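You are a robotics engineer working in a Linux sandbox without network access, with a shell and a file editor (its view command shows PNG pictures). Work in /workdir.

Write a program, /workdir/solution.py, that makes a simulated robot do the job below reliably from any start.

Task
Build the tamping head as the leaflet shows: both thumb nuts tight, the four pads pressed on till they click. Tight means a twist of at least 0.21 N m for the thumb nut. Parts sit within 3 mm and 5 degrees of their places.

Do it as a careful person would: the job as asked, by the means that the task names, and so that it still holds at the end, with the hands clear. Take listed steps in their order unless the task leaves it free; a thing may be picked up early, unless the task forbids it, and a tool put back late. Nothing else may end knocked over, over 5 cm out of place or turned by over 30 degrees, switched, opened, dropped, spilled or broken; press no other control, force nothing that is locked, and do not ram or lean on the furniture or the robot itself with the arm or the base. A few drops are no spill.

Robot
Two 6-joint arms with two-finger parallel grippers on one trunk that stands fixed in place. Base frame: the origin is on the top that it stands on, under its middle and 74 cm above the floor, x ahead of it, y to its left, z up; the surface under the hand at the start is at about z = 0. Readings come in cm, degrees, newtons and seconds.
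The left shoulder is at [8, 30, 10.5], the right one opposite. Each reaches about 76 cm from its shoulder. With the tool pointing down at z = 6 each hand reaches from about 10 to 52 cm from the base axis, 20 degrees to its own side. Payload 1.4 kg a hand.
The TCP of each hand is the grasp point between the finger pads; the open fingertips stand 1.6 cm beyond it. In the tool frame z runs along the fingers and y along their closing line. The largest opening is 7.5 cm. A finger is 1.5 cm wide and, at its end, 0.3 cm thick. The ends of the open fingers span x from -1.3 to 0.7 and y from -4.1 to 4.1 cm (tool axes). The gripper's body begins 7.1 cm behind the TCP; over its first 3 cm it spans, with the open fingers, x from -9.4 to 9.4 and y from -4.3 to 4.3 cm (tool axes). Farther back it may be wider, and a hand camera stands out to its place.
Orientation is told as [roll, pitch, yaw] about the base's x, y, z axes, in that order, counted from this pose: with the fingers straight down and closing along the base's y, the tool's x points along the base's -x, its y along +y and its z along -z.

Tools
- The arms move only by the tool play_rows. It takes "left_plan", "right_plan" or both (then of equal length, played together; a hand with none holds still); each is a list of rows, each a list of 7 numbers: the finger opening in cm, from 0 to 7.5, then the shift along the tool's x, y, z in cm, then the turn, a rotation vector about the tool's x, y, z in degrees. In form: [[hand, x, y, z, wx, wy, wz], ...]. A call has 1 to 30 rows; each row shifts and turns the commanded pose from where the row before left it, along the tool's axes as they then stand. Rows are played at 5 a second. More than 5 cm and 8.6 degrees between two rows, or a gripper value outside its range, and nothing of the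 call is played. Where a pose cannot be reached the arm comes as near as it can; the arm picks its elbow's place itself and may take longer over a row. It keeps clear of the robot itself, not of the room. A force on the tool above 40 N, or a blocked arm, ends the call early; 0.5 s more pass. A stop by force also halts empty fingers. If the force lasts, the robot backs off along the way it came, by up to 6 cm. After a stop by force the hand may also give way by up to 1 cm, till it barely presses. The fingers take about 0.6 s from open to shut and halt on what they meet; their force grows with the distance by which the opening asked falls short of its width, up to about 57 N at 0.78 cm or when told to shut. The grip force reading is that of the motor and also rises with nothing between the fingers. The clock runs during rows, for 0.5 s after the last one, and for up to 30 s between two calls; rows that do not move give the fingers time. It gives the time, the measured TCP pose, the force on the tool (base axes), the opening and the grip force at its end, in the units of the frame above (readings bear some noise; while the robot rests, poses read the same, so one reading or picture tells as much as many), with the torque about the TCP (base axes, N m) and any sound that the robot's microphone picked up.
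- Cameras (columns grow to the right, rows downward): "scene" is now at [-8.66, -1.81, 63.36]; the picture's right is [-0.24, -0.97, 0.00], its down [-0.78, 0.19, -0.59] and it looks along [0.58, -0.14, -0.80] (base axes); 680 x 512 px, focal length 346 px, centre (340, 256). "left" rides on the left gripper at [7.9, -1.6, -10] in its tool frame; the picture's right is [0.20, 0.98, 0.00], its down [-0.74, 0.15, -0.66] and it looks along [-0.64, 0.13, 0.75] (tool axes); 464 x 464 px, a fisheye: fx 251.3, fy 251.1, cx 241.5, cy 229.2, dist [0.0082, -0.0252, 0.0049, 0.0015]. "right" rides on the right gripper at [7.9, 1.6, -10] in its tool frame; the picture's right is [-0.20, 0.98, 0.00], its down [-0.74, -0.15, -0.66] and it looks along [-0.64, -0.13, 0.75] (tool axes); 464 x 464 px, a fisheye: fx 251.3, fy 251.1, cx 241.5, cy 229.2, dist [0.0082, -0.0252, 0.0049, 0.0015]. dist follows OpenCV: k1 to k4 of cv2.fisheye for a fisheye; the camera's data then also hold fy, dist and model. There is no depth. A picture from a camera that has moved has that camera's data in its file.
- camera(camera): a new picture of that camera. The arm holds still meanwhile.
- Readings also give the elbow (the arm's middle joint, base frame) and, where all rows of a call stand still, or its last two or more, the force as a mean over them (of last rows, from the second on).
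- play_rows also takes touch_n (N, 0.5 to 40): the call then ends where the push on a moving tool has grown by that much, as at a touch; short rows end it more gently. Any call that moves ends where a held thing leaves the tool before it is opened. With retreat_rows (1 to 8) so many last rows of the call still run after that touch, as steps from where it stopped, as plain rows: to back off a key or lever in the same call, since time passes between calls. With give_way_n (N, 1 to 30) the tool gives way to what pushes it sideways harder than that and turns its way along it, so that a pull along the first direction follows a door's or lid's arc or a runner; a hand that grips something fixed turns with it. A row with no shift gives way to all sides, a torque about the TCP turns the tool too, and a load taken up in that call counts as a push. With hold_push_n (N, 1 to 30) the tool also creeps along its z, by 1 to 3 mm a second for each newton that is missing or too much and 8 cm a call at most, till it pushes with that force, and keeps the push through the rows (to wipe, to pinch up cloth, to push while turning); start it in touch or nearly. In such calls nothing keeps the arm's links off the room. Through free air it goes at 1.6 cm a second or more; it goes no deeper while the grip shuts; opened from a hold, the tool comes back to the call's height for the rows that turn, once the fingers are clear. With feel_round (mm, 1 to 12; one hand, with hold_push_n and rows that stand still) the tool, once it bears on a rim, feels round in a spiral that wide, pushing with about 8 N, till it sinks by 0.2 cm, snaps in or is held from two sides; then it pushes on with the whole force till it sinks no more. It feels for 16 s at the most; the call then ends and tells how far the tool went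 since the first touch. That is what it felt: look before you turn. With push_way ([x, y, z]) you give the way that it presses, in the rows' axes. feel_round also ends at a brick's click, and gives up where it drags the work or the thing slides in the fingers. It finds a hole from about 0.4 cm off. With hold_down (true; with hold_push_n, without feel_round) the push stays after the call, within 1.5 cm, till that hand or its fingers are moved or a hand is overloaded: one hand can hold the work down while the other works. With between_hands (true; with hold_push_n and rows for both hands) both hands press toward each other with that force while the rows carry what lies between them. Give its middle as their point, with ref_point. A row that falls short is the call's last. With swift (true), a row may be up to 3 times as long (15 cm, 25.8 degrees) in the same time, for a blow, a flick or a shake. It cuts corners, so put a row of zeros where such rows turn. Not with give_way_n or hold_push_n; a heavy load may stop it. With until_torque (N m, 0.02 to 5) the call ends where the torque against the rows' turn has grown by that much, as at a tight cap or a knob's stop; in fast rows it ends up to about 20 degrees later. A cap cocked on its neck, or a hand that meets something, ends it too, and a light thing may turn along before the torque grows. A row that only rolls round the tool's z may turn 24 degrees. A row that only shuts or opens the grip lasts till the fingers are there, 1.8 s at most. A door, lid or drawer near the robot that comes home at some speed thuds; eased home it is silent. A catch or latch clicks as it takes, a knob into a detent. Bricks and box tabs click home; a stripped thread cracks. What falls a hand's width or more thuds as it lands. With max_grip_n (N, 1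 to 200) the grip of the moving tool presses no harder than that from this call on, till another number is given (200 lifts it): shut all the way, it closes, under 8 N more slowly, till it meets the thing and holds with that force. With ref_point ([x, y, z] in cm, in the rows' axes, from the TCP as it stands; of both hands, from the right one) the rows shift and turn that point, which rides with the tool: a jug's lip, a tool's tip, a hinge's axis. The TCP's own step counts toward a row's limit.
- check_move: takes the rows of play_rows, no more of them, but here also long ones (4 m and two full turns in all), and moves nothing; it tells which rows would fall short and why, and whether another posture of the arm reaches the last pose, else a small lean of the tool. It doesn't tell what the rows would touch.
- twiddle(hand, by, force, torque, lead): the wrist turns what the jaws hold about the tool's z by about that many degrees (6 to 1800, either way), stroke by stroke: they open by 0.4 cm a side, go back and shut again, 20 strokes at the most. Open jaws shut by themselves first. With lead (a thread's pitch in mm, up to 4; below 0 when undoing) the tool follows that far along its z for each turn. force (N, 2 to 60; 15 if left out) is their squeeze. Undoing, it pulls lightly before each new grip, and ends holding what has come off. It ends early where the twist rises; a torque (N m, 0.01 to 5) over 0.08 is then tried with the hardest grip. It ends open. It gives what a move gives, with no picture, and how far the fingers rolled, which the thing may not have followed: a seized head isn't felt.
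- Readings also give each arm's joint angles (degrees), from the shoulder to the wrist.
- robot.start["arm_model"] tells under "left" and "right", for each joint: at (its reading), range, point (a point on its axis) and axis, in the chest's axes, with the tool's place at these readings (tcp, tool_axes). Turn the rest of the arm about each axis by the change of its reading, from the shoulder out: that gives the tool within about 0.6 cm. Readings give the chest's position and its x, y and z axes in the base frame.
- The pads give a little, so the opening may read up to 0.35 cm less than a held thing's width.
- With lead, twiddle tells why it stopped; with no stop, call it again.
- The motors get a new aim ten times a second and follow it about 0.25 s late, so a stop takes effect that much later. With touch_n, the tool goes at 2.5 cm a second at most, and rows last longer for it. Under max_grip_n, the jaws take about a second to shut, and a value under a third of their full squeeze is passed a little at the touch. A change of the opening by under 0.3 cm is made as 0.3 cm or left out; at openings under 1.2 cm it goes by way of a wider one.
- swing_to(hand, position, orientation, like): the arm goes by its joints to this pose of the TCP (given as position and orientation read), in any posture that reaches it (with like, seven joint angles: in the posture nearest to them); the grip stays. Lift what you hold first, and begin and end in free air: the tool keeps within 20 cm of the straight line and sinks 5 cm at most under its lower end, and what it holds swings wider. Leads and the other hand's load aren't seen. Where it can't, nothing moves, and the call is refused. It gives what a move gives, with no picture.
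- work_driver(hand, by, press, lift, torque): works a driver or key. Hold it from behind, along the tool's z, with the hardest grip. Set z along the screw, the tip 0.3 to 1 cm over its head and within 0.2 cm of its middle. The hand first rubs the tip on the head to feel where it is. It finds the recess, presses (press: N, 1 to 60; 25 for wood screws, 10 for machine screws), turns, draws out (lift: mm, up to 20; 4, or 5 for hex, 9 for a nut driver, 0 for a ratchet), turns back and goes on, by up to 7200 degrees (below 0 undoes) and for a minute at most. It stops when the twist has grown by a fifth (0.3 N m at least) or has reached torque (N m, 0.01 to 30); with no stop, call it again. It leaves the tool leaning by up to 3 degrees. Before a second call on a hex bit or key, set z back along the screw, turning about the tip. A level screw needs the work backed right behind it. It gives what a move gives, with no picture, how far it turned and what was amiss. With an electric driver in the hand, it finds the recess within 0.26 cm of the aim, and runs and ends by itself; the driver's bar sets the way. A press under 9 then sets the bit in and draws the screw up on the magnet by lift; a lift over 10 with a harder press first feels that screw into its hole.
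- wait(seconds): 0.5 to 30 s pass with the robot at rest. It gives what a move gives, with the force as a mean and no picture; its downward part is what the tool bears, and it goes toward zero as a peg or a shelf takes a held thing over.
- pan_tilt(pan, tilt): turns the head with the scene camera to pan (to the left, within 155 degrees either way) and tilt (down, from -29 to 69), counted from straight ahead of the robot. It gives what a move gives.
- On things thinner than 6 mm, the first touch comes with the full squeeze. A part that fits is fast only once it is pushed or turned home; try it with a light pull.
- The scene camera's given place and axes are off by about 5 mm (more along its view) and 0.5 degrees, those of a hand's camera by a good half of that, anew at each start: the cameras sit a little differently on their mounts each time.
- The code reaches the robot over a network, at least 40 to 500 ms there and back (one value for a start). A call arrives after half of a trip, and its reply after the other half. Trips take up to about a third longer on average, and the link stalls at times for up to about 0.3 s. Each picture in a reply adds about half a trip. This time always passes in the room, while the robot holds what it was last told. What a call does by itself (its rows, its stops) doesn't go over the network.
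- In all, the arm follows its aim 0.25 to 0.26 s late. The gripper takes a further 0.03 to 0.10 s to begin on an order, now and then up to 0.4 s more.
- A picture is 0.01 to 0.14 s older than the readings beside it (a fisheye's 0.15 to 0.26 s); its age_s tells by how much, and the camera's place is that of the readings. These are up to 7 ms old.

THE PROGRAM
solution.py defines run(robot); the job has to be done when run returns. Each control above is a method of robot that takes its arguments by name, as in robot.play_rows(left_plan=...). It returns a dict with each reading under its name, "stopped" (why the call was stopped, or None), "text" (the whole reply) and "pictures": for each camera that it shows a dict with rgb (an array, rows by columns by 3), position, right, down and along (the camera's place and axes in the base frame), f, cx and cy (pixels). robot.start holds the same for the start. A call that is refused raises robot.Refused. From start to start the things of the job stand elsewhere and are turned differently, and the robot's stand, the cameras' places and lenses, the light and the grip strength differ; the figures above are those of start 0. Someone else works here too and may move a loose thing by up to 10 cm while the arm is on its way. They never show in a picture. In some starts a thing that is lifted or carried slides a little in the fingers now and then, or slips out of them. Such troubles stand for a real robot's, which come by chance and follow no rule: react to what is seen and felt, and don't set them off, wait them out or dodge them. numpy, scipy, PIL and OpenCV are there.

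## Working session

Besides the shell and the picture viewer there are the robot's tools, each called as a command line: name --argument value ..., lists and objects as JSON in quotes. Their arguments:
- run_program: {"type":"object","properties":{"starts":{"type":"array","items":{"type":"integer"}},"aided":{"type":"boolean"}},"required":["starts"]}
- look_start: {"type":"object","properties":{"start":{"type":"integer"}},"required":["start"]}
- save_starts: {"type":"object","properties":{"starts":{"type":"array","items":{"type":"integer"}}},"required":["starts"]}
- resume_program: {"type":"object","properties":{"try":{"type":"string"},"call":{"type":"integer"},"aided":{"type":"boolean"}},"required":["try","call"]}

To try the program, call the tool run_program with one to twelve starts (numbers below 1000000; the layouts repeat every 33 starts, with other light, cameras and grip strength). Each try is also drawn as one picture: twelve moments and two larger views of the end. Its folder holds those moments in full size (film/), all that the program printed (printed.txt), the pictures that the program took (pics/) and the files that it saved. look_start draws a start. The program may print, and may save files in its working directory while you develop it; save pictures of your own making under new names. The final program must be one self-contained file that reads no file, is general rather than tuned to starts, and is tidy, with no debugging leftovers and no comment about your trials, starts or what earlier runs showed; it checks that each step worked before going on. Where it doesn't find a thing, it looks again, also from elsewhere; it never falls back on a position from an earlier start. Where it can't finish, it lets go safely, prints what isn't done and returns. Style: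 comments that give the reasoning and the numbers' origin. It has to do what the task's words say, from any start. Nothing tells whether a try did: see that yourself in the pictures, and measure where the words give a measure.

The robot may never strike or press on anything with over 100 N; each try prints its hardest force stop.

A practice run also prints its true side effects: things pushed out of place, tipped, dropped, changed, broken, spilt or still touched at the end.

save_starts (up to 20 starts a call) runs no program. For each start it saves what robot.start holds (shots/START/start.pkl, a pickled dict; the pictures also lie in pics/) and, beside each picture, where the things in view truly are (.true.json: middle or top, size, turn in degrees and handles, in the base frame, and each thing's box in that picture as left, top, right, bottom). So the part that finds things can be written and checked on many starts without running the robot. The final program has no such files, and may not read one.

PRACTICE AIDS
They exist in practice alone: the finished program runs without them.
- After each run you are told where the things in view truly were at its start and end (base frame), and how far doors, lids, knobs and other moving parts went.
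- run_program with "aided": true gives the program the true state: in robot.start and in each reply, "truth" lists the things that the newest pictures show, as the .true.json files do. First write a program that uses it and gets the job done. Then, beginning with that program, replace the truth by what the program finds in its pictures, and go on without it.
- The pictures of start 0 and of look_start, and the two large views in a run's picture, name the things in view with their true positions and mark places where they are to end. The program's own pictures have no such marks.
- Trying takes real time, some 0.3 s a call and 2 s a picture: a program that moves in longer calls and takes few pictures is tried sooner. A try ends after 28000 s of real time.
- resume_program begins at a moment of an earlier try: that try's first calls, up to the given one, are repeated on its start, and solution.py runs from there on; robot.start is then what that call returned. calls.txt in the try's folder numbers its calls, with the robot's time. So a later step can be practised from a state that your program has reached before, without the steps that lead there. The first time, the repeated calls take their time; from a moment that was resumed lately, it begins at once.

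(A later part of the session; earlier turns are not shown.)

```bash
cd /workdir && grep -n -E "^MARK|TROUBLE" runs/036_start2/log.txt | grep -v "MARK trouble" | sed -n '10,40p' | cut -c1-130; sed -n '/MARK tight/,$p' runs/036_start2/log.txt | cut -c1-190 | sed -n '1,75p'
```

```text
114:MARK ate0 call 302
124:MARK nut1 call 327
134:MARK nut0 call 351
190:TROUBLE the fingers did not close on a thumb nut 500 ath = self.grip_nut(arm, nut, tools, 45)
678:TROUBLE the fingers did not close on a thumb nut 1296 ath = self.grip_nut(arm, nut, tools, 45)
1353:TROUBLE the fingers did not close on a thumb nut 2261 ath = self.grip_nut(arm, nut, tools, 45)
1366:MARK tight call 2286
1415:TROUBLE a pad does not go home 2376 ~~~~~~~~~^^^^^^^^^^^^^
1418:TROUBLE the right arm was stopped on its way 2381 ^^^^^^^^^^^^^^^^^^^^^^^^^^^^^^^^^^^^^^^^
1421:TROUBLE the right arm was stopped on its way 2385 ^^^^^^^^^^^^^^^^^^^^^^^^^^^^^^^^^^^^^^^^
1424:TROUBLE the right arm was stopped on its way 2389 ^^^^^^^^^^^^^^^^^^^^^^^^^^^^^^^^^^^^^^^^
1427:TROUBLE the right arm was stopped on its way 2393 ^^^^^^^^^^^^^^^^^^^^^^^^^^^^^^^^^^^^^^^^
1430:TROUBLE the right arm was stopped on its way 2397 ^^^^^^^^^^^^^^^^^^^^^^^^^^^^^^^^^^^^^^^^
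1433:TROUBLE the right arm was stopped on its way 2401 ^^^^^^^^^^^^^^^^^^^^^^^^^^^^^^^^^^^^^^^^
1436:TROUBLE the right arm was stopped on its way 2405 ^^^^^^^^^^^^^^^^^^^^^^^^^^^^^^^^^^^^^^^^
1439:TROUBLE the right arm was stopped on its way 2409 ^^^^^^^^^^^^^^^^^^^^^^^^^^^^^^^^^^^^^^^^
1442:TROUBLE the right arm was stopped on its way 2413 ^^^^^^^^^^^^^^^^^^^^^^^^^^^^^^^^^^^^^^^^
1445:TROUBLE the right arm was stopped on its way 2417 ^^^^^^^^^^^^^^^^^^^^^^^^^^^^^^^^^^^^^^^^
1448:TROUBLE the right arm was stopped on its way 2421 ^^^^^^^^^^^^^^^^^^^^^^^^^^^^^^^^^^^^^^^^
1451:TROUBLE the right arm was stopped on its way 2425 ^^^^^^^^^^^^^^^^^^^^^^^^^^^^^^^^^^^^^^^^
1454:TROUBLE the right arm was stopped on its way 2429 ^^^^^^^^^^^^^^^^^^^^^^^^^^^^^^^^^^^^^^^^
1457:TROUBLE the right arm was stopped on its way 2433 ^^^^^^^^^^^^^^^^^^^^^^^^^^^^^^^^^^^^^^^^
1460:TROUBLE the right arm was stopped on its way 2437 ^^^^^^^^^^^^^^^^^^^^^^^^^^^^^^^^^^^^^^^^
1463:MARK end call 2437
MARK tight call 2286
plan pad 0.0 right [ 23.96 -53.46] 10 -9.0
  picked [ 0.07  0.12 -0.08 -0.29  0.11 -0.16] 3.2 2298
  held [ 0.09 -0.1   0.08 -0.04 -0.03 -0.  ] 0.23 7
  held [ 0.19 -0.23  0.07 -1.9  -1.6   0.  ] 0.36 9
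  held [ 0.16 -0.18 -0.03 -0.66 -0.51 -0.01] 0.89 32
  work [ 0.1   0.14  0.01  0.14 -0.03  0.25] 0.63 189
  held [ 0.01 -0.02 -0.02 -0.23 -0.16  0.01] 0.89 32
  work [0.09 0.07 0.02 0.14 0.04 0.11] 0.71 201
  dip [0. 0.] [-0.01 -0.06] z -0.80 press 0.14 [0.68 1.55 0.08] 2308
  press 6 [ 0.07  0.05  0.04  1.05  1.7  -0.18] [-1.3, 0.2, 6.1]
  press 12 [ 0.02  0.03 -0.06  1.18  1.85 -0.31] [0.8, -0.2, 13.8]
  press 18 [ 0.    0.02 -0.13  1.05  2.16 -0.3 ] [-1.6, -1.5, 19.4]
  press 24 [-0.16  0.14 -0.44  1.63  2.73 -0.58] [2.0, -1.0, 25.3]
  press 28 [-0.12  0.14 -0.53  1.79  2.85 -0.68] [-1.1, -2.0, 28.8]
  press 32 [-0.13  0.15 -0.55  1.73  2.93 -0.7 ] [-0.4, -1.8, 34.1]
  held [ 0.05 -0.06  0.05 -3.26 -2.68 -0.01] 0.94 34
  work [ 0.08  0.07  0.02  0.14 -0.03  0.01] 0.70 195
  held [ 0.02 -0.03 -0.02 -0.5  -0.36  0.01] 0.93 38
  work [0.04 0.09 0.05 0.15 0.01 0.04] 0.72 200
  dip [-0.06 -0.15] [-0.02 -0.06] z -0.43 press 0.93 [ 0.65  0.86 -0.39] 2321
  press 6 [ 0.03 -0.01  0.48  0.75  0.86 -0.23] [-1.7, -1.6, 4.7]
  press 12 [ 0.03  0.03 -0.06  0.86  1.05 -0.16] [-1.0, 0.2, 10.6]
  press 18 [-0.01 -0.   -0.11  0.94  1.11 -0.31] [0.2, -1.5, 19.2]
  press 24 [-0.09  0.06 -0.35  1.27  1.5  -0.32] [-1.2, -0.8, 25.9]
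  press 28 [-0.14  0.12 -0.53  1.53  1.82 -0.32] [1.1, -0.1, 29.2]
  press 32 [-0.13  0.12 -0.56  1.53  1.82 -0.23] [0.7, -0.4, 35.2]
  held [ 0.06 -0.07  0.06 -2.99 -2.55 -0.02] 0.98 40
  work [ 0.04  0.06  0.04  0.11 -0.01  0.12] 0.62 157
  held [ 0.03 -0.05 -0.05 -0.79 -0.7   0.01] 0.98 40
  work [ 0.08  0.09  0.07  0.13 -0.07  0.12] 0.74 168
  dip [0.06 0.15] [-0.16 -0.  ] z -0.47 press 0.82 [0.47 1.06 0.82] 2343
  press 6 [-0.02 -0.13  0.35  0.36  0.98  0.75] [0.4, 0.9, 6.9]
  press 12 [-0.   -0.09 -0.06  0.43  1.07  0.79] [-1.6, -1.7, 10.8]
  press 18 [-0.   -0.09 -0.11  0.52  1.11  0.75] [0.6, -0.4, 21.4]
  press 24 [-0.   -0.06 -0.21  0.62  1.31  0.78] [-0.2, -1.0, 26.8]
  press 28 [-0.1   0.03 -0.42  0.95  1.7   0.75] [0.7, -0.8, 28.9]
  press 32 [-0.07  0.02 -0.52  1.11  1.83  0.85] [0.7, -2.2, 33.5]
  held [ 0.04 -0.03  0.09 -2.1  -1.79 -0.02] 0.78 32
  work [ 0.08  0.08  0.05  0.12 -0.07  0.03] 0.68 148
  held [ 0.03 -0.04 -0.06 -0.54 -0.51  0.01] 0.88 36
  work [ 0.15  0.12  0.04  0.16 -0.09  0.07] 0.72 157
  dip [-0.18  0.06] [-0.26 -0.16] z -0.61 press 0.48 [0.75 0.88 0.9 ] 2369
  press 6 [ 0.13 -0.09  0.18  0.45  0.85  1.15] [0.0, -1.7, 6.3]
  press 12 [ 0.11 -0.17 -0.05  0.63  0.8   0.86] [-1.9, -2.1, 12.6]
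  press 18 [ 0.14 -0.16 -0.09  0.57  0.88  0.9 ] [0.9, -1.1, 20.5]
  press 24 [ 0.06 -0.09 -0.2   0.75  1.14  0.9 ] [0.4, -0.6, 27.4]
  press 28 [ 0.02 -0.1  -0.38  1.06  1.39  0.84] [0.0, -0.2, 30.3]
  press 32 [ 0.08 -0.04 -0.49  1.16  1.59  0.94] [-0.3, -0.7, 35.0]
TROUBLE a pad does not go home 2376 ~~~~~~~~~^^^^^^^^^^^^^
MARK trouble2376 call 2376
Trying again, as a pad does not go home.
TROUBLE the right arm was stopped on its way 2381 ^^^^^^^^^^^^^^^^^^^^^^^^^^^^^^^^^^^^^^^^
MARK trouble2381 call 2381
Trying again, as the right arm was stopped on its way.
TROUBLE the right arm was stopped on its way 2385 ^^^^^^^^^^^^^^^^^^^^^^^^^^^^^^^^^^^^^^^^
MARK trouble2385 call 2385
Trying again, as the right arm was stopped on its way.
TROUBLE the right arm was stopped on its way 2389 ^^^^^^^^^^^^^^^^^^^^^^^^^^^^^^^^^^^^^^^^
MARK trouble2389 call 2389
Trying again, as the right arm was stopped on its way.
TROUBLE the right arm was stopped on its way 2393 ^^^^^^^^^^^^^^^^^^^^^^^^^^^^^^^^^^^^^^^^
MARK trouble2393 call 2393
Trying again, as the right arm was stopped on its way.
TROUBLE the right arm was stopped on its way 2397 ^^^^^^^^^^^^^^^^^^^^^^^^^^^^^^^^^^^^^^^^
MARK trouble2397 call 2397
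Trying again, as the right arm was stopped on its way.
TROUBLE the right arm was stopped on its way 2401 ^^^^^^^^^^^^^^^^^^^^^^^^^^^^^^^^^^^^^^^^
MARK trouble2401 call 2401
Trying again, as the right arm was stopped on its way.
TROUBLE the right arm was stopped on its way 2405 ^^^^^^^^^^^^^^^^^^^^^^^^^^^^^^^^^^^^^^^^
MARK trouble2405 call 2405
Giving up, as the right arm was stopped on its way. Not done: pressing the pads on.
TROUBLE the right arm was stopped on its way 2409 ^^^^^^^^^^^^^^^^^^^^^^^^^^^^^^^^^^^^^^^^
MARK trouble2409 call 2409
```

```bash
cd /workdir && wc -l src/*.py && cat src/5_arm.py
```

```text
   152 src/1_geometry.py
   189 src/2_parts.py
   161 src/3_sight.py
   103 src/3b_spot.py
   150 src/4_linkage.py
   247 src/5_arm.py
   105 src/6_belief.py
   171 src/7_plan.py
   233 src/8_bench.py
   319 src/8b_handling.py
   304 src/9_job.py
  2134 total


# ---------------------------------------------------------------------------- moving an arm

# As measured on the joints, in degrees: how far friction lets each trail its command, how that
# grows with each N m of load, how far each N m makes it sag, and how far its link trails the
# motor through play in the gears.
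BAND = np.array([0.3, 0.28, 0.3, 0.55, 0.55, 0.45])
BAND_GROWTH = 0.12
SAG = np.array([0, 0.035, 0.02, 0.55, 1.0, 0])
SLACK = np.array([0.17, 0.06, 0.03, 0.03, 0.09, 0.06])
STIFFNESS = np.radians([80, 80, 80, 10, 10, 10])  # N m for each degree of lag
USUAL_LOADS = np.array([0, 7, 4.5, 0, 0, 0])
WIDE_OPEN = 7.5

# What is unknown of an arm, with its spread: each joint's offset (degrees), its change with the
# joint's load (degrees for each N m), the step from the camera's stated mount to its true one,
# and the shift and tilt of the arm as a whole.
ARM_SPREAD = ([0.6, 0.7, 0.7, 2.6, 1.8, 2.8] + [0.01, 0.15, 0.25, 0.35, 0.4, 0.01]
              + [0.25, 0.25, 0.4, 0.35, 0.35, 0.35] + [0.15, 0.15, 0.2, 0.3, 0.4])


class Arm:
    """Joint angles are true ones, as far as known, unless they are called reading or command.
    Those two go with the stated linkage."""

    def __init__(self, robot, side, errors):
        self.robot, self.side, self.errors = robot, side, errors
        self.stated = self.linkage = Linkage(robot.start, side)
        self.opening, self.held, self.command, self.clicked = WIDE_OPEN, None, None, False
        self.habit = np.zeros((2, 6))  # what this arm adds to the middle and to the width of each band
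        self.read(robot.start)
        self.stated_mount = inv(self.stated.place(self.reading)) @ View(robot.start['pictures'][side]).frame

    def read(self, reply):
        self.reply = reply
        turn = Rotation.from_euler('xyz', reply[self.side + '_orientation'], degrees=True).as_matrix() @ DOWN
        told = np.array(reply[self.side + '_joint angles'])[self.linkage.moving]
        # The pose is read to finer steps than the joint angles.
        finer = self.stated.solve(pose(turn, reply[self.side + '_position']))
        self.reading = finer if abs(finer - told).max() < 1 else told
        self.gap = reply[self.side + '_finger_gap']
        self.clicked |= 'click' in reply['text']
        if self.command is None or 'commanded pose is now the measured' in reply['text']:
            self.command = self.reading

    def footing(self, errors):
        """How the arm as a whole is moved from the stated one. At the start the TCP is read in its true
        place, so this takes back the shift that the joints' offsets cause there."""
        tcp = self.stated.tool[:3, 3]
        offset = np.radians(errors[:6]) @ self.stated.levers(self.stated.rest, tcp)
        return shift(*tcp - offset) @ to_pose(np.r_[errors[18:], 0]) @ shift(*-tcp)

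    def burden(self, joints):
        """The torque of the held part on each joint; the motors do not know of it."""
        if self.held is None:
            return np.zeros(6)
        middle = self.linkage.place(joints) @ self.held.frame @ np.r_[self.held.kind.balls[:, :3].mean(0), 1]
        return -self.linkage.levers(joints, middle[..., :3])[..., 2] * self.held.kind.weight / 100

    def error(self, joints, errors=None):
        errors = self.errors if errors is None else errors
        return errors[..., :6] + errors[..., 6:12] * (self.linkage.loads(joints) + self.burden(joints) - USUAL_LOADS)

    @property
    def pull(self):
        """For each joint, the way it was last pulled, from -1 to 1."""
        return np.clip((self.command - self.reading) / 0.15, -1, 1)

    @property
    def joints(self):
        return self.reading + self.error(self.reading) - SLACK * self.pull

    @property
    def tool(self):
        return self.linkage.place(self.joints)

    @property
    def mount(self):
        return self.stated_mount @ to_pose(self.errors[12:18])

    def trail(self, joints, way):
        """How far each joint trails its command while it turns that way. For way 0 it is the middle
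        of the band in which friction holds the joint."""
        loads, burden = self.linkage.loads(joints), self.burden(joints)
        width = BAND + BAND_GROWTH * abs(loads + burden) + self.habit[1]
        return way * width - SAG * loads - burden / STIFFNESS + self.habit[0]

    def balls(self, joints, opening, held=None, stated=False):
        """Arm, hand and load as balls: centres for each posture, and radii."""
        linkage = self.stated if stated else self.linkage
        hand = hand_balls(opening, self.mount[:3, 3])
        if held is not None:
            hand = np.vstack([hand, np.c_[carry(held.frame, held.kind.balls[:, :3]), held.kind.balls[:, 3]]])
        centres, radii = arm_balls(linkage, joints)
        return np.concatenate([carry(linkage.place(joints), hand[:, :3]), centres], -2), np.r_[hand[:, 3], radii]

    def anchor(self):
        """Rows count from the commanded pose, which no reading tells and which drifts; a swing sets it."""
        command = np.clip(self.reading + self.trail(self.reading, 0), *self.linkage.limits)
        tool = self.stated.place(command)
        orientation = Rotation.from_matrix(tool[:3, :3] @ DOWN).as_euler('xyz', degrees=True)
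        try:
            reply = self.robot.swing_to(hand=self.side, position=tool[:3, 3].tolist(), orientation=orientation.tolist())
        except self.robot.Refused:
            return
        self.command = command
        self.read(reply)

    def play(self, commands, **options):
        """Plays joint commands, one a row or split where that is too long. Tells whether all were played."""
        path = [self.command]
        for command in commands:
            ends = np.array([path[-1], np.clip(command, *self.linkage.limits)])
            for count in itertools.count(1):
                tools = self.linkage.place(np.linspace(*ends, count + 1))
                steps = to_step(inv(tools[:-1]) @ tools[1:])
                if length(steps[:, :3]).max() < 4 and length(steps[:, 3:]).max() < 8.3:
                    break
            path.extend(np.linspace(*ends, count + 1)[1:])
        tools = self.linkage.place(np.array(path))
        rows = np.c_[np.full(len(path) - 1, self.opening), to_step(inv(tools[:-1]) @ tools[1:])]
        for first in range(0, len(rows), 30):
            try:
                reply = self.robot.play_rows(**{self.side + '_plan': rows[first:first + 30].tolist()}, **options)
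            except self.robot.Refused as refusal:
                raise Trouble(f'a move was refused ({refusal})') from refusal
            self.command = path[min(first + 30, len(rows))]
            self.read(reply)
            if reply['stopped'] or 'out of reach' in reply['text']:
                if self.command is not self.reading:
                    self.anchor()
                return False
        return True

    def lead(self, path):
        """Commands that lead each joint by what it trails. A joint that need not move is left be."""
        at, command, commands = self.joints, self.command, []
        way = np.zeros(6)
        for goal in path:
            moves = (abs(goal - at) > 0.12) | ((goal - at) * way > 0)
            way, at = np.where(moves, np.sign(goal - at), way), np.where(moves, goal, at)
            reading = goal - self.error(goal - self.errors[:6]) + way * SLACK
            command = np.where(moves, reading + self.trail(reading, way), command)
            commands.append(command)
        return commands

    def steady(self, commands, free=True, **options):
        """Plays commands and lets the arm come to rest. The robot takes up a small change of the
        command only along with a larger one, so the shoulder's is stirred within its friction.
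        A free move, one that touches nothing, shows how far the joints trail."""
        before, last = self.reading, commands[-1]
        recent = last - [self.command, *commands][max(len(commands) - 3, 0)]
        down = recent[1] > 0 if abs(recent[1]) > 1 else last[1] > (before + self.trail(before, 0))[1]
        if len(commands) > 3 and recent[1]:
            down = recent[1] > 0
        stirred = last - SHOULDER * (0.6 if down else -0.6)
        done = self.play([*commands, stirred, last, stirred, last], **options)
        if done and free:
            way = np.sign(recent) * ((self.reading - before) * np.sign(recent) > 0.15) * (abs(recent) > 0.05)
            surprise = np.clip(self.command - self.reading - self.trail(self.reading, way), -0.5, 0.5)
            self.habit = np.clip(self.habit + 0.25 * surprise * (abs(way), way), [[-0.6], [-0.2]], 0.6)
        return done

    def follow(self, path, **options):
        return self.steady(self.lead(path), **options)

    def line(self, goal, pace, start=None):
        """Postures along the straight line to a tool pose, pace cm (or twice as many degrees) apart."""
        start = self.tool if start is None else start
        step = to_step(inv(start) @ goal)
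        count = int(max(length(step[:3]), length(step[3:]) / 2) / pace) + 1
        path = self.linkage.solve(np.array([start @ to_pose(step * (i + 1) / count) for i in range(count)]))
        if self.linkage.leeway(path - self.errors[:6]).min() < 0.5:
            raise Trouble('a straight move is out of reach')
        return path

    def glide(self, goal, pace=1.0, **options):
        return self.follow(self.line(goal, pace), **options)

    def landing(self, goal, point, joints, span):
        """The turns of the shoulder and the wrist that take a point of the tool from where a posture
        has it to where the goal pose has it. With a span, the tool's yaw is brought right too."""
        tool = self.linkage.place(joints)
        spot = carry(tool, point)
        rates = np.radians(np.c_[self.linkage.levers(joints, spot), self.linkage.hinges(joints)[1][:, 2]]).T
        miss = np.r_[carry(goal, point) - spot, np.radians(to_step(goal @ inv(tool))[5])]
        free = [1, 3, 4, 5] if span else [1, 3, 4]
        change = np.zeros(6)
        change[free] = np.linalg.solve(rates[:len(free), free], miss[:len(free)])
        aside = rates[:, 3:] @ change[3:] * (1, 1, 1, span)
        return change, length(aside)

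    def settle(self, goal, point, height, within=0.05, span=0.0):
        """Stops a height above a tool pose, so that lowering by the shoulder alone, with the other
        joints held by their friction, lands a point of the tool within so much of its place.
        The heavy joints move in jerks, so the wrist makes up for their small errors."""
        posture = self.linkage.solve(goal)
        if self.linkage.leeway(posture - self.errors[:6]) < 1:
            raise Trouble('a place is out of reach')
        hover = self.linkage.swung_up(posture, carry(goal, point), height)
        if abs(hover - self.joints).max() > 2.5 and not self.glide(self.linkage.place(hover), 0.7):
            raise Trouble('the way to a place is barred')
        for _ in range(8):
            off = posture - self.joints
            coarse = np.where(abs(off) > (0.35, np.inf, 1.2, np.inf, np.inf, np.inf if span else 1.5), off, 0)
            change, miss = self.landing(goal, point, self.joints + SHOULDER * off + coarse, span)
            sink = change[1] + hover[1] - self.joints[1]  # what the shoulder lacks of the hovering height
            change = coarse + np.where(abs(change) > 0.05, change, 0)
            change[1] = sink if abs(sink) > 0.55 else 0
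            if miss < within and not change[:3].any():
                return True
            self.steady([self.nudged(change)] * 2)
        return False

    def nudged(self, change):
        """The command for a small change of the joints; it errs on the short side. Pitch joints that
        are to stay get the middle of their bands, where a jolt does not shift them."""
        way = np.sign(change)
        lag = np.maximum((self.command - self.reading) * way, self.trail(self.reading, 0.85 * way) * way)
        rest = np.where(PITCH, self.reading + self.trail(self.reading, 0), self.command)
        return np.where(way, self.reading + change + way * lag + SLACK * (way - self.pull), rest)

    def lower(self, point, z, **options):
        """Lowers (or raises) a point of the tool to a height by the shoulder alone."""
        spot = carry(self.tool, point)
        change = self.linkage.swung_up(self.joints, spot, z - spot[2]) - self.joints
        rest = self.nudged(np.zeros(6))
        start = np.where(SHOULDER, self.reading + self.trail(self.reading, np.sign(change)), rest)
        return self.steady([rest, *np.linspace(start, start + change, 2 + int(abs(z - spot[2]) / 0.3))], **options)

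    def pressing(self):
        """By how many degrees the shoulder lags on its way down, beyond what friction explains."""
        return (self.command - self.reading - self.trail(self.reading, 1))[1]

    def relax(self):
        """Takes the push off the joints without moving them."""
        self.play([self.reading + self.trail(self.reading, 0)] * 2)

    def set_opening(self, opening, **options):
        self.opening = opening
        self.play([self.nudged(np.zeros(6))] * (6 if opening == 0 else 2), **options)

    def bearing(self, point, force):
        """The command that makes the tool, as it stands, bear with a force on a point."""
        lag = self.linkage.levers(self.joints, point) @ force / 100 / STIFFNESS
        return self.reading + lag + self.trail(self.reading, np.clip(lag / 0.5, -1, 1))
```

```bash
cd /workdir && cat src/8b_handling.py
```

```text
# ---------------------------------------------------------------------------- handling a part

SOCKET = 1.0  # how deep a pad sits on its rod
# How high over its seat a part first meets what it goes onto.
ENTRY = {BARREL: SPIGOT_TOP - DECK, ROD: BARREL_TOP - SPIGOT_TOP, PLATE: ROD_TOP - BARREL_TOP,
         NUT: STUD_TOP - PLATE_TOP, PAD: SOCKET}
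HOVER = 1.6  # cm over the entry at which a part arrives; a long move ends within 1 cm
LIFT = 3.5  # cm over a grasp at which the open fingertips are clear of the part
GRIP = 50  # N
RELAY = 5.0  # the effort that setting a part down and taking it anew counts for
LEAN_COST = np.where((LEANS < -30) | (LEANS > 40), np.inf, ((LEANS - 10) / 20) ** 2)  # the camera sees a seat best at 10


def wide(kind):
    return min(kind.width + 2.6, WIDE_OPEN)


def narrow(kind):
    return kind.width + 1.5


def likeliest(misses):
    """Where to try next, given the offsets that did not go in. The pictures are good to some 0.15 cm,
    and the tightest fit, that of the plate, takes 0.13 cm."""
    steps = np.arange(-0.6, 0.61, 0.03)
    offsets = box(steps, steps, [0])
    chance = np.exp(-0.5 * (length(offsets) / 0.16) ** 2)
    for miss in misses:
        chance *= 1 - 0.9 * np.exp(-(length(offsets - miss) / 0.15) ** 4)
    return offsets[cv2.GaussianBlur(chance.reshape(len(steps), -1), (0, 0), 2.5).argmax()]


class Handling(Bench):
    """Takes parts, carries them and puts them down."""

    def __init__(self, robot):
        super().__init__(robot)
        self.setbacks = []  # arm, lean and place of each try that failed
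        self.attempt = None  # the same for the try that is under way

    # ---- choosing

    def wariness(self, arm, place):
        """By lean, what failed tries at a place add to the effort."""
        return sum((1.0 + 4 * (np.arange(len(LEANS)) == lean) for who, lean, where in self.setbacks
                    if who is arm and length(where - place) < 2.5), np.zeros(len(LEANS)))

    def picking(self, arm, part):
        """By lean and yaw, the effort of taking a part off the mat or putting it there."""
        costs = effort(arm, part.frame @ grips(part.kind), LIFT, narrow(part.kind), self.fixtures(arm, part), guided=False)
        return costs + self.wariness(arm, part.place)[:, None]

    def placing(self, arm, kind, seat):
        """By lean, the effort of putting a part on a seat. It may lie a few degrees off in the hand."""
        frame = arm.manifold @ seat
        costs = effort(arm, frame @ grips(kind), ENTRY[kind] + HOVER, narrow(kind), self.fixtures(arm))
        return costs.min(1) + LEAN_COST + self.wariness(arm, frame[:3, 3])

    def spots(self, kind, count):
        """Free places for a part. What lies between the robot, the manifold and the parts is surely bench."""
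        arm = self.arms[0]
        corners = np.vstack([solid.corners for solid in ROBOT[-2:] + MAST[:1] + self.work_solids(arm)] + self.stood)
        bench = Solid(np.vstack([corners * (1, 1, 0) + z * Z for z in (-9, 9)]))
        places = box(range(8, 50, 2), range(-40, 41, 2), [0])
        frames = pose(turns(Z, np.arange(0, max(kind.symmetry, 1), 15)), places[:, None]).reshape(-1, 4, 4)
        balls = carry(frames, kind.balls[:, :3]), kind.balls[:, 3]
        gaps = clearance(balls, self.fixtures(arm) + [foot(arm)], -9)
        frames = frames[(gaps > min(3.5, 0.8 * gaps.max())) & (bench.distance(balls[0]).max(1) < 3)]
        return [Thing(kind, frame) for frame in np.random.default_rng(0).permutation(frames)[:count]]

    def cheapest(self, parts, targets):
        """The easiest move of one of the parts: its effort, the arm, the part, the lean and the target.
        Each target comes with an arm and that arm's efforts there, by lean."""
        picks = {arm: np.array([self.picking(arm, part).min(1) for part in parts]) for arm in self.ready_arms()}
        moves = [(np.inf,)]
        for arm, there, target in targets if parts else []:
            costs = picks[arm] + there + 0.3 * (abs(arm.joints - STOWED)[1:].max() < 6)
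            part, lean = np.unravel_index(np.argmin(costs), costs.shape)
            moves.append((costs[part, lean], arm, parts[part], lean, target))
        return min(moves, key=lambda move: move[0])

    def onward(self, kind, seats):
        """The easiest move to a seat, or else to a spot on the mat from which the part can go on with
        the other arm or another lean."""
        targets = [(arm, self.placing(arm, kind, seat), seat) for arm in self.ready_arms() for seat in seats]
        move, relays = self.cheapest(self.parts(kind), targets), []
        if move[0] <= RELAY + 1:
            return move
        for spot in self.spots(kind, 100):
            there = {arm: self.picking(arm, spot).min(1) for arm in self.ready_arms()}
            rest = min((there[arm] + costs).min() for arm, costs, _ in targets)
            relays += [(arm, costs + rest + RELAY, spot) for arm, costs in there.items()]
        return self.cheapest(self.parts(kind), targets + relays)

    def clearing(self, kind):
        """The easiest move that takes another part out of the way to one of this kind."""
        moves = [(np.inf,)]
        for arm, part in itertools.product(self.ready_arms(), self.parts(kind)):
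            tools = (part.frame @ grips(kind)).reshape(-1, 4, 4)
            costs = effort(arm, tools, LIFT, narrow(kind), self.fixtures(arm, *self.loose), guided=False)
            others = [thing for thing in self.loose if thing is not part]
            if others and costs.min() < np.inf == self.picking(arm, part).min():
                balls = arm.balls(arm.linkage.solve(tools[np.argmin(costs)]), narrow(kind))
                nearest = min(others, key=lambda thing: clearance(balls, thing.solids(), -9))
                spots = [spot for spot in self.spots(nearest.kind, 60) if length(spot.place - part.place) > 22]
                moves.append(self.cheapest([nearest], [(mover, self.picking(mover, spot).min(1), spot)
                                                       for mover in self.ready_arms() for spot in spots]))
        return min(moves, key=lambda move: move[0])

    def plan(self, kind, seats):
        """The next move: an arm, a loose part, a lean, and a seat or a spot on the mat."""
        cost, *move = self.onward(kind, seats)
        if cost == np.inf:  # from the head, a far part may seem 2 cm off
            for part in self.parts(kind):
                self.visit(min(self.ready_arms(), key=lambda arm: length(arm.stated.points[0] - part.place)), part.place)
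            cost, *move = self.onward(kind, seats)
        if cost == np.inf:
            cost, *move = self.clearing(kind)
        if cost == np.inf:
            self.mislaid = True
            raise Trouble(f'no arm can get a {kind.name} to its place')
        print('plan', move[1].kind.name, '%.1f' % cost, move[0].side, move[1].place[:2], LEANS[move[2]], move[3].place if isinstance(move[3], Thing) else move[3][0, 3])  #DBG
        return move

    def easiest(self, arm, costs, tools):
        """Of tool poses with their efforts, the number of the best one that is not far to turn to."""
        if costs.min() == np.inf:
            raise Trouble(f'the {arm.side} hand cannot get there')
        return np.argmin(costs + np.nan_to_num(abs(arm.linkage.solve(tools)[:, 5] - arm.joints[5])) / 400)

    # ---- taking

    def track(self, arm, part, tool):
        """Looks at a part from above a tool pose, to see that it is still about there."""
        place = part.place
        self.travel(arm, overlook(arm, tool, self.obstacles(arm)))
        if part in self.look_around(arm, place):
            self.loose.remove(part)
            self.mislaid = True
            raise Trouble(f'a {part.kind.name} is not where it was')
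        if length(part.place - place) > 4:
            raise Trouble(f'a {part.kind.name} has been moved')

    def opening_for(self, arm, kind, joints, *without):
        """The fingers open wide for a part, unless its neighbours are close."""
        gap = room(arm, joints, arm.balls(joints, wide(kind)), self.fixtures(arm, *without), -9, wide(kind))
        return wide(kind) if gap.min() > 0.7 else narrow(kind)

    def pick(self, arm, part, lean):
        kind = part.kind
        self.attempt = arm, lean, part.place

        def best_grip():
            choice = grips(kind)[lean]
            return choice[self.easiest(arm, self.picking(arm, part)[lean], part.frame @ choice)]

        tool = part.frame @ best_grip()
        self.make_room(arm, arm.linkage.solve(tool))
        arm.opening = wide(kind)
        self.track(arm, part, tool)
        grip = best_grip()
        arm.anchor()
        postures = np.array([arm.linkage.solve(part.frame @ grip), arm.linkage.above(part.frame @ grip, LIFT)])
        arm.opening = self.opening_for(arm, kind, postures, part)
        self.travel(arm, postures[1])
        span = 10.0 if kind.symmetry else 0.0
        for doubt, within in (part.doubt, 0.3), (0.15, 0.1):
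            if not self.refine(arm, arm.look(), part, doubt):
                self.rise(arm, 2.5)
                self.track(arm, part, tool)
                raise Trouble(f'a {kind.name} is not between the fingers')
            arm.settle(part.frame @ grip, PINCH, 1.0, within, span)
        height = carry(part.frame @ grip, PINCH)[2]
        for _ in range(3):
            arm.lower(PINCH, height)
            if abs(carry(arm.tool, PINCH)[2] - height) < 0.17:
                break
        arm.set_opening(0, max_grip_n=GRIP)
        if not kind.fills(arm.gap):
            raise Trouble(f'the fingers did not close on a {kind.name}')
        self.loose.remove(part)
        self.stood.append(part.place)
        # The fingers square the part up, save along their faces.
        step = to_step(inv(arm.tool) @ part.frame @ grip)
        arm.held = Thing(kind, to_pose(step * (1, 0, 1, 0, 1, 0)) @ inv(grip))
        print('  picked', step, arm.gap, self.robot.n)  #DBG
        self.sight_held(arm, arm.look())
        self.rise(arm, LIFT)
        self.check_hold(arm)

    def check_hold(self, arm):
        if not arm.held.kind.fills(arm.gap):
            raise Trouble(f'a {arm.held.kind.name} has slipped out of the hand')

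    def sight_held(self, arm, view):
        """Finds how the part lies in the hand. It can only slide and turn along the fingers' faces."""
        self.check_hold(arm)
        held = arm.held
        view.blockers = arm.in_the_way() + self.work_solids(arm) + self.loose_solids()
        closing = np.outer(*[held.frame[1, :3]] * 2)
        lever = np.eye(6)
        lever[:3, 3:] = np.radians(np.cross(np.eye(3), carry(inv(held.frame), PINCH)))
        for slide, turn in (0.2, 2.0), (0.6, 8.0):
            spread = np.zeros((6, 6))
            spread[:3, :3] = 0.04 ** 2 * closing + slide ** 2 * (np.eye(3) - closing)
            spread[3:, 3:] = turn ** 2 * closing + 0.4 ** 2 * (np.eye(3) - closing)
            fit = arm.sight(view, arm.tool @ held.frame, held.kind.outline, lever @ spread @ lever.T, in_hand=True)
            print('  held', to_step(inv(arm.tool @ held.frame) @ fit.frame), '%.2f %d' % (fit.share, fit.count))  #DBG
            if fit.good():
                held.frame = inv(arm.tool) @ fit.frame
                return True
        return False

    def rise(self, arm, height):
        """Lifts the hand straight up, or by the shoulder where that is out of reach."""
        try:
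            arm.glide(shift(z=height) @ arm.tool)
        except Trouble:
            arm.lower(PINCH, carry(arm.tool, PINCH)[2] + height)

    # ---- putting

    def aim(self, arm):
        """Looks at the part in the hand and at the manifold. Returns the manifold's pose."""
        view = arm.look()
        self.sight_held(arm, view)
        old = arm.manifold  #DBG
        seen = self.sight_work(arm, view)
        print('  work', None if seen is None else to_step(inv(old) @ seen), '%.2f %d' % (view.rec['fits'][-1]['share'], view.rec['fits'][-1]['count']))  #DBG
        return seen

    def bring(self, arm, seat):
        """Carries the held part over a seat. Returns the seat, turned as suits the arm."""
        kind, lift = arm.held.kind, ENTRY[arm.held.kind] + HOVER
        seats = seat @ spins(kind)
        tools = arm.manifold @ seats @ inv(arm.held.frame)
        best = self.easiest(arm, effort(arm, tools, lift, narrow(kind), self.fixtures(arm), lenient=True), tools)
        # The plate would hide the rods, so it first stops beside them, on the side away from the camera.
        for aside in (5, 2.5, 0) if kind is PLATE else (0,):
            joints = arm.linkage.solve(shift(z=lift) @ tools[best] @ shift(y=-aside * np.sign(arm.mount[1, 3])))
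            if arm.linkage.leeway(joints - arm.errors[:6]) > 1.5:
                break
        self.make_room(arm, joints)
        self.travel(arm, joints)
        return seats[best]

    def height(self, arm, goal):
        return (arm.tool @ arm.held.frame)[2, 3] - goal[2, 3]

    def enter(self, arm, seat, misses):
        """Tries to get the held part started on its seat. Returns its goal as found, or None. Barrels and rods
        stand loose and tip at a push from the side, so it only dips straight down, and lifts to try again."""
        held, entry = arm.held, ENTRY[arm.held.kind]
        span = 7.0 if held.kind.symmetry else 0.0
        seen = self.aim(arm)
        if seen is None:
            self.find_manifold()
            raise Trouble('the manifold is not where it was')
        arm.settle(shift(z=entry) @ seen @ seat @ inv(held.frame), held.place, 0.8, 0.3, span)
        again = None if held.kind is PLATE else self.aim(arm)  # the plate now hides the manifold
        goal = (seen if again is None else again) @ seat
        for _ in range(6):
            offset = likeliest(misses)
            arm.settle(shift(*offset + entry * Z) @ goal @ inv(held.frame), held.place, 0.8, 0.07, span)
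            for _ in range(2):  # again if it was friction that stopped the shoulder
                arm.lower(held.place, goal[2, 3] + entry - 0.9, free=False)
                if self.height(arm, goal) < entry - 0.5 or arm.pressing() > 0.5:
                    break
            self.check_hold(arm)
            landed = (carry(arm.tool, held.place) - goal[:3, 3]) * (1, 1, 0)
            print('  dip', offset[:2], landed[:2], 'z %.2f press %.2f' % (self.height(arm, goal) - entry, arm.pressing()), to_step(inv(goal) @ arm.tool @ held.frame)[3:], self.robot.n)  #DBG
            misses.append(offset)
            if self.height(arm, goal) < entry - 0.45 or held.kind is PAD:
                # The plate may have dragged the rods aside, or they may have led it.
                return shift(*((landed + offset) / 2 if held.kind is PLATE else landed)) @ goal
            arm.lower(held.place, goal[2, 3] + entry + 0.9)
        return None

    def sink(self, arm, goal):
        """Lowers the held part onto its goal in short steps, so that a jam meets little force.
        Tells whether it got there."""
        stalls = 0
        while (before := self.height(arm, goal)) > 0.15 and stalls < 2:
            arm.glide(shift(z=max(before - 1.2, -0.35)) @ goal @ inv(arm.held.frame), 0.4, free=False)
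            stalls = stalls + 1 if self.height(arm, goal) > before - 0.2 else 0
            print('  sink', to_step(inv(goal) @ arm.tool @ arm.held.frame))  #DBG
        return self.height(arm, goal) < 0.45

    def let_go(self, arm):
        kind = arm.held.kind
        arm.relax()
        arm.set_opening(self.opening_for(arm, kind, arm.joints[None]))
        arm.held = None
        self.rise(arm, LIFT)

    def set_down(self, arm, spot):
        """Stands the held part on a free spot of the mat."""
        kind = spot.kind
        frames = spot.frame @ spins(kind)
        tools = frames @ inv(arm.held.frame)
        best = self.easiest(arm, effort(arm, tools, LIFT, narrow(kind), self.fixtures(arm), False, True), tools)
        self.make_room(arm, arm.linkage.solve(tools[best]))
        self.travel(arm, overlook(arm, tools[best], self.obstacles(arm)))
        self.look_around(arm, spot.place)
        if clearance((carry(spot.frame, kind.balls[:, :3]), kind.balls[:, 3]), self.loose_solids(), -9) < 1.5:
            raise Trouble('a spot on the mat is no longer free')
        self.travel(arm, arm.linkage.above(tools[best], LIFT))
        self.sight_held(arm, arm.look())
        arm.glide(shift(z=1.3) @ frames[best] @ inv(arm.held.frame), 0.5)
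        while (before := self.height(arm, frames[best])) > -1.2:  # down till the mat bears it
            arm.glide(shift(z=before - 0.8) @ frames[best] @ inv(arm.held.frame), 0.4, free=False)
            print('  down', to_step(inv(frames[best]) @ arm.tool @ arm.held.frame), arm.pressing())  #DBG
            if self.height(arm, frames[best]) > before - 0.25:
                break
        part = Thing(kind, upright(arm.tool @ arm.held.frame, 0), 0.5)
        self.let_go(arm)
        self.loose.append(part)
```

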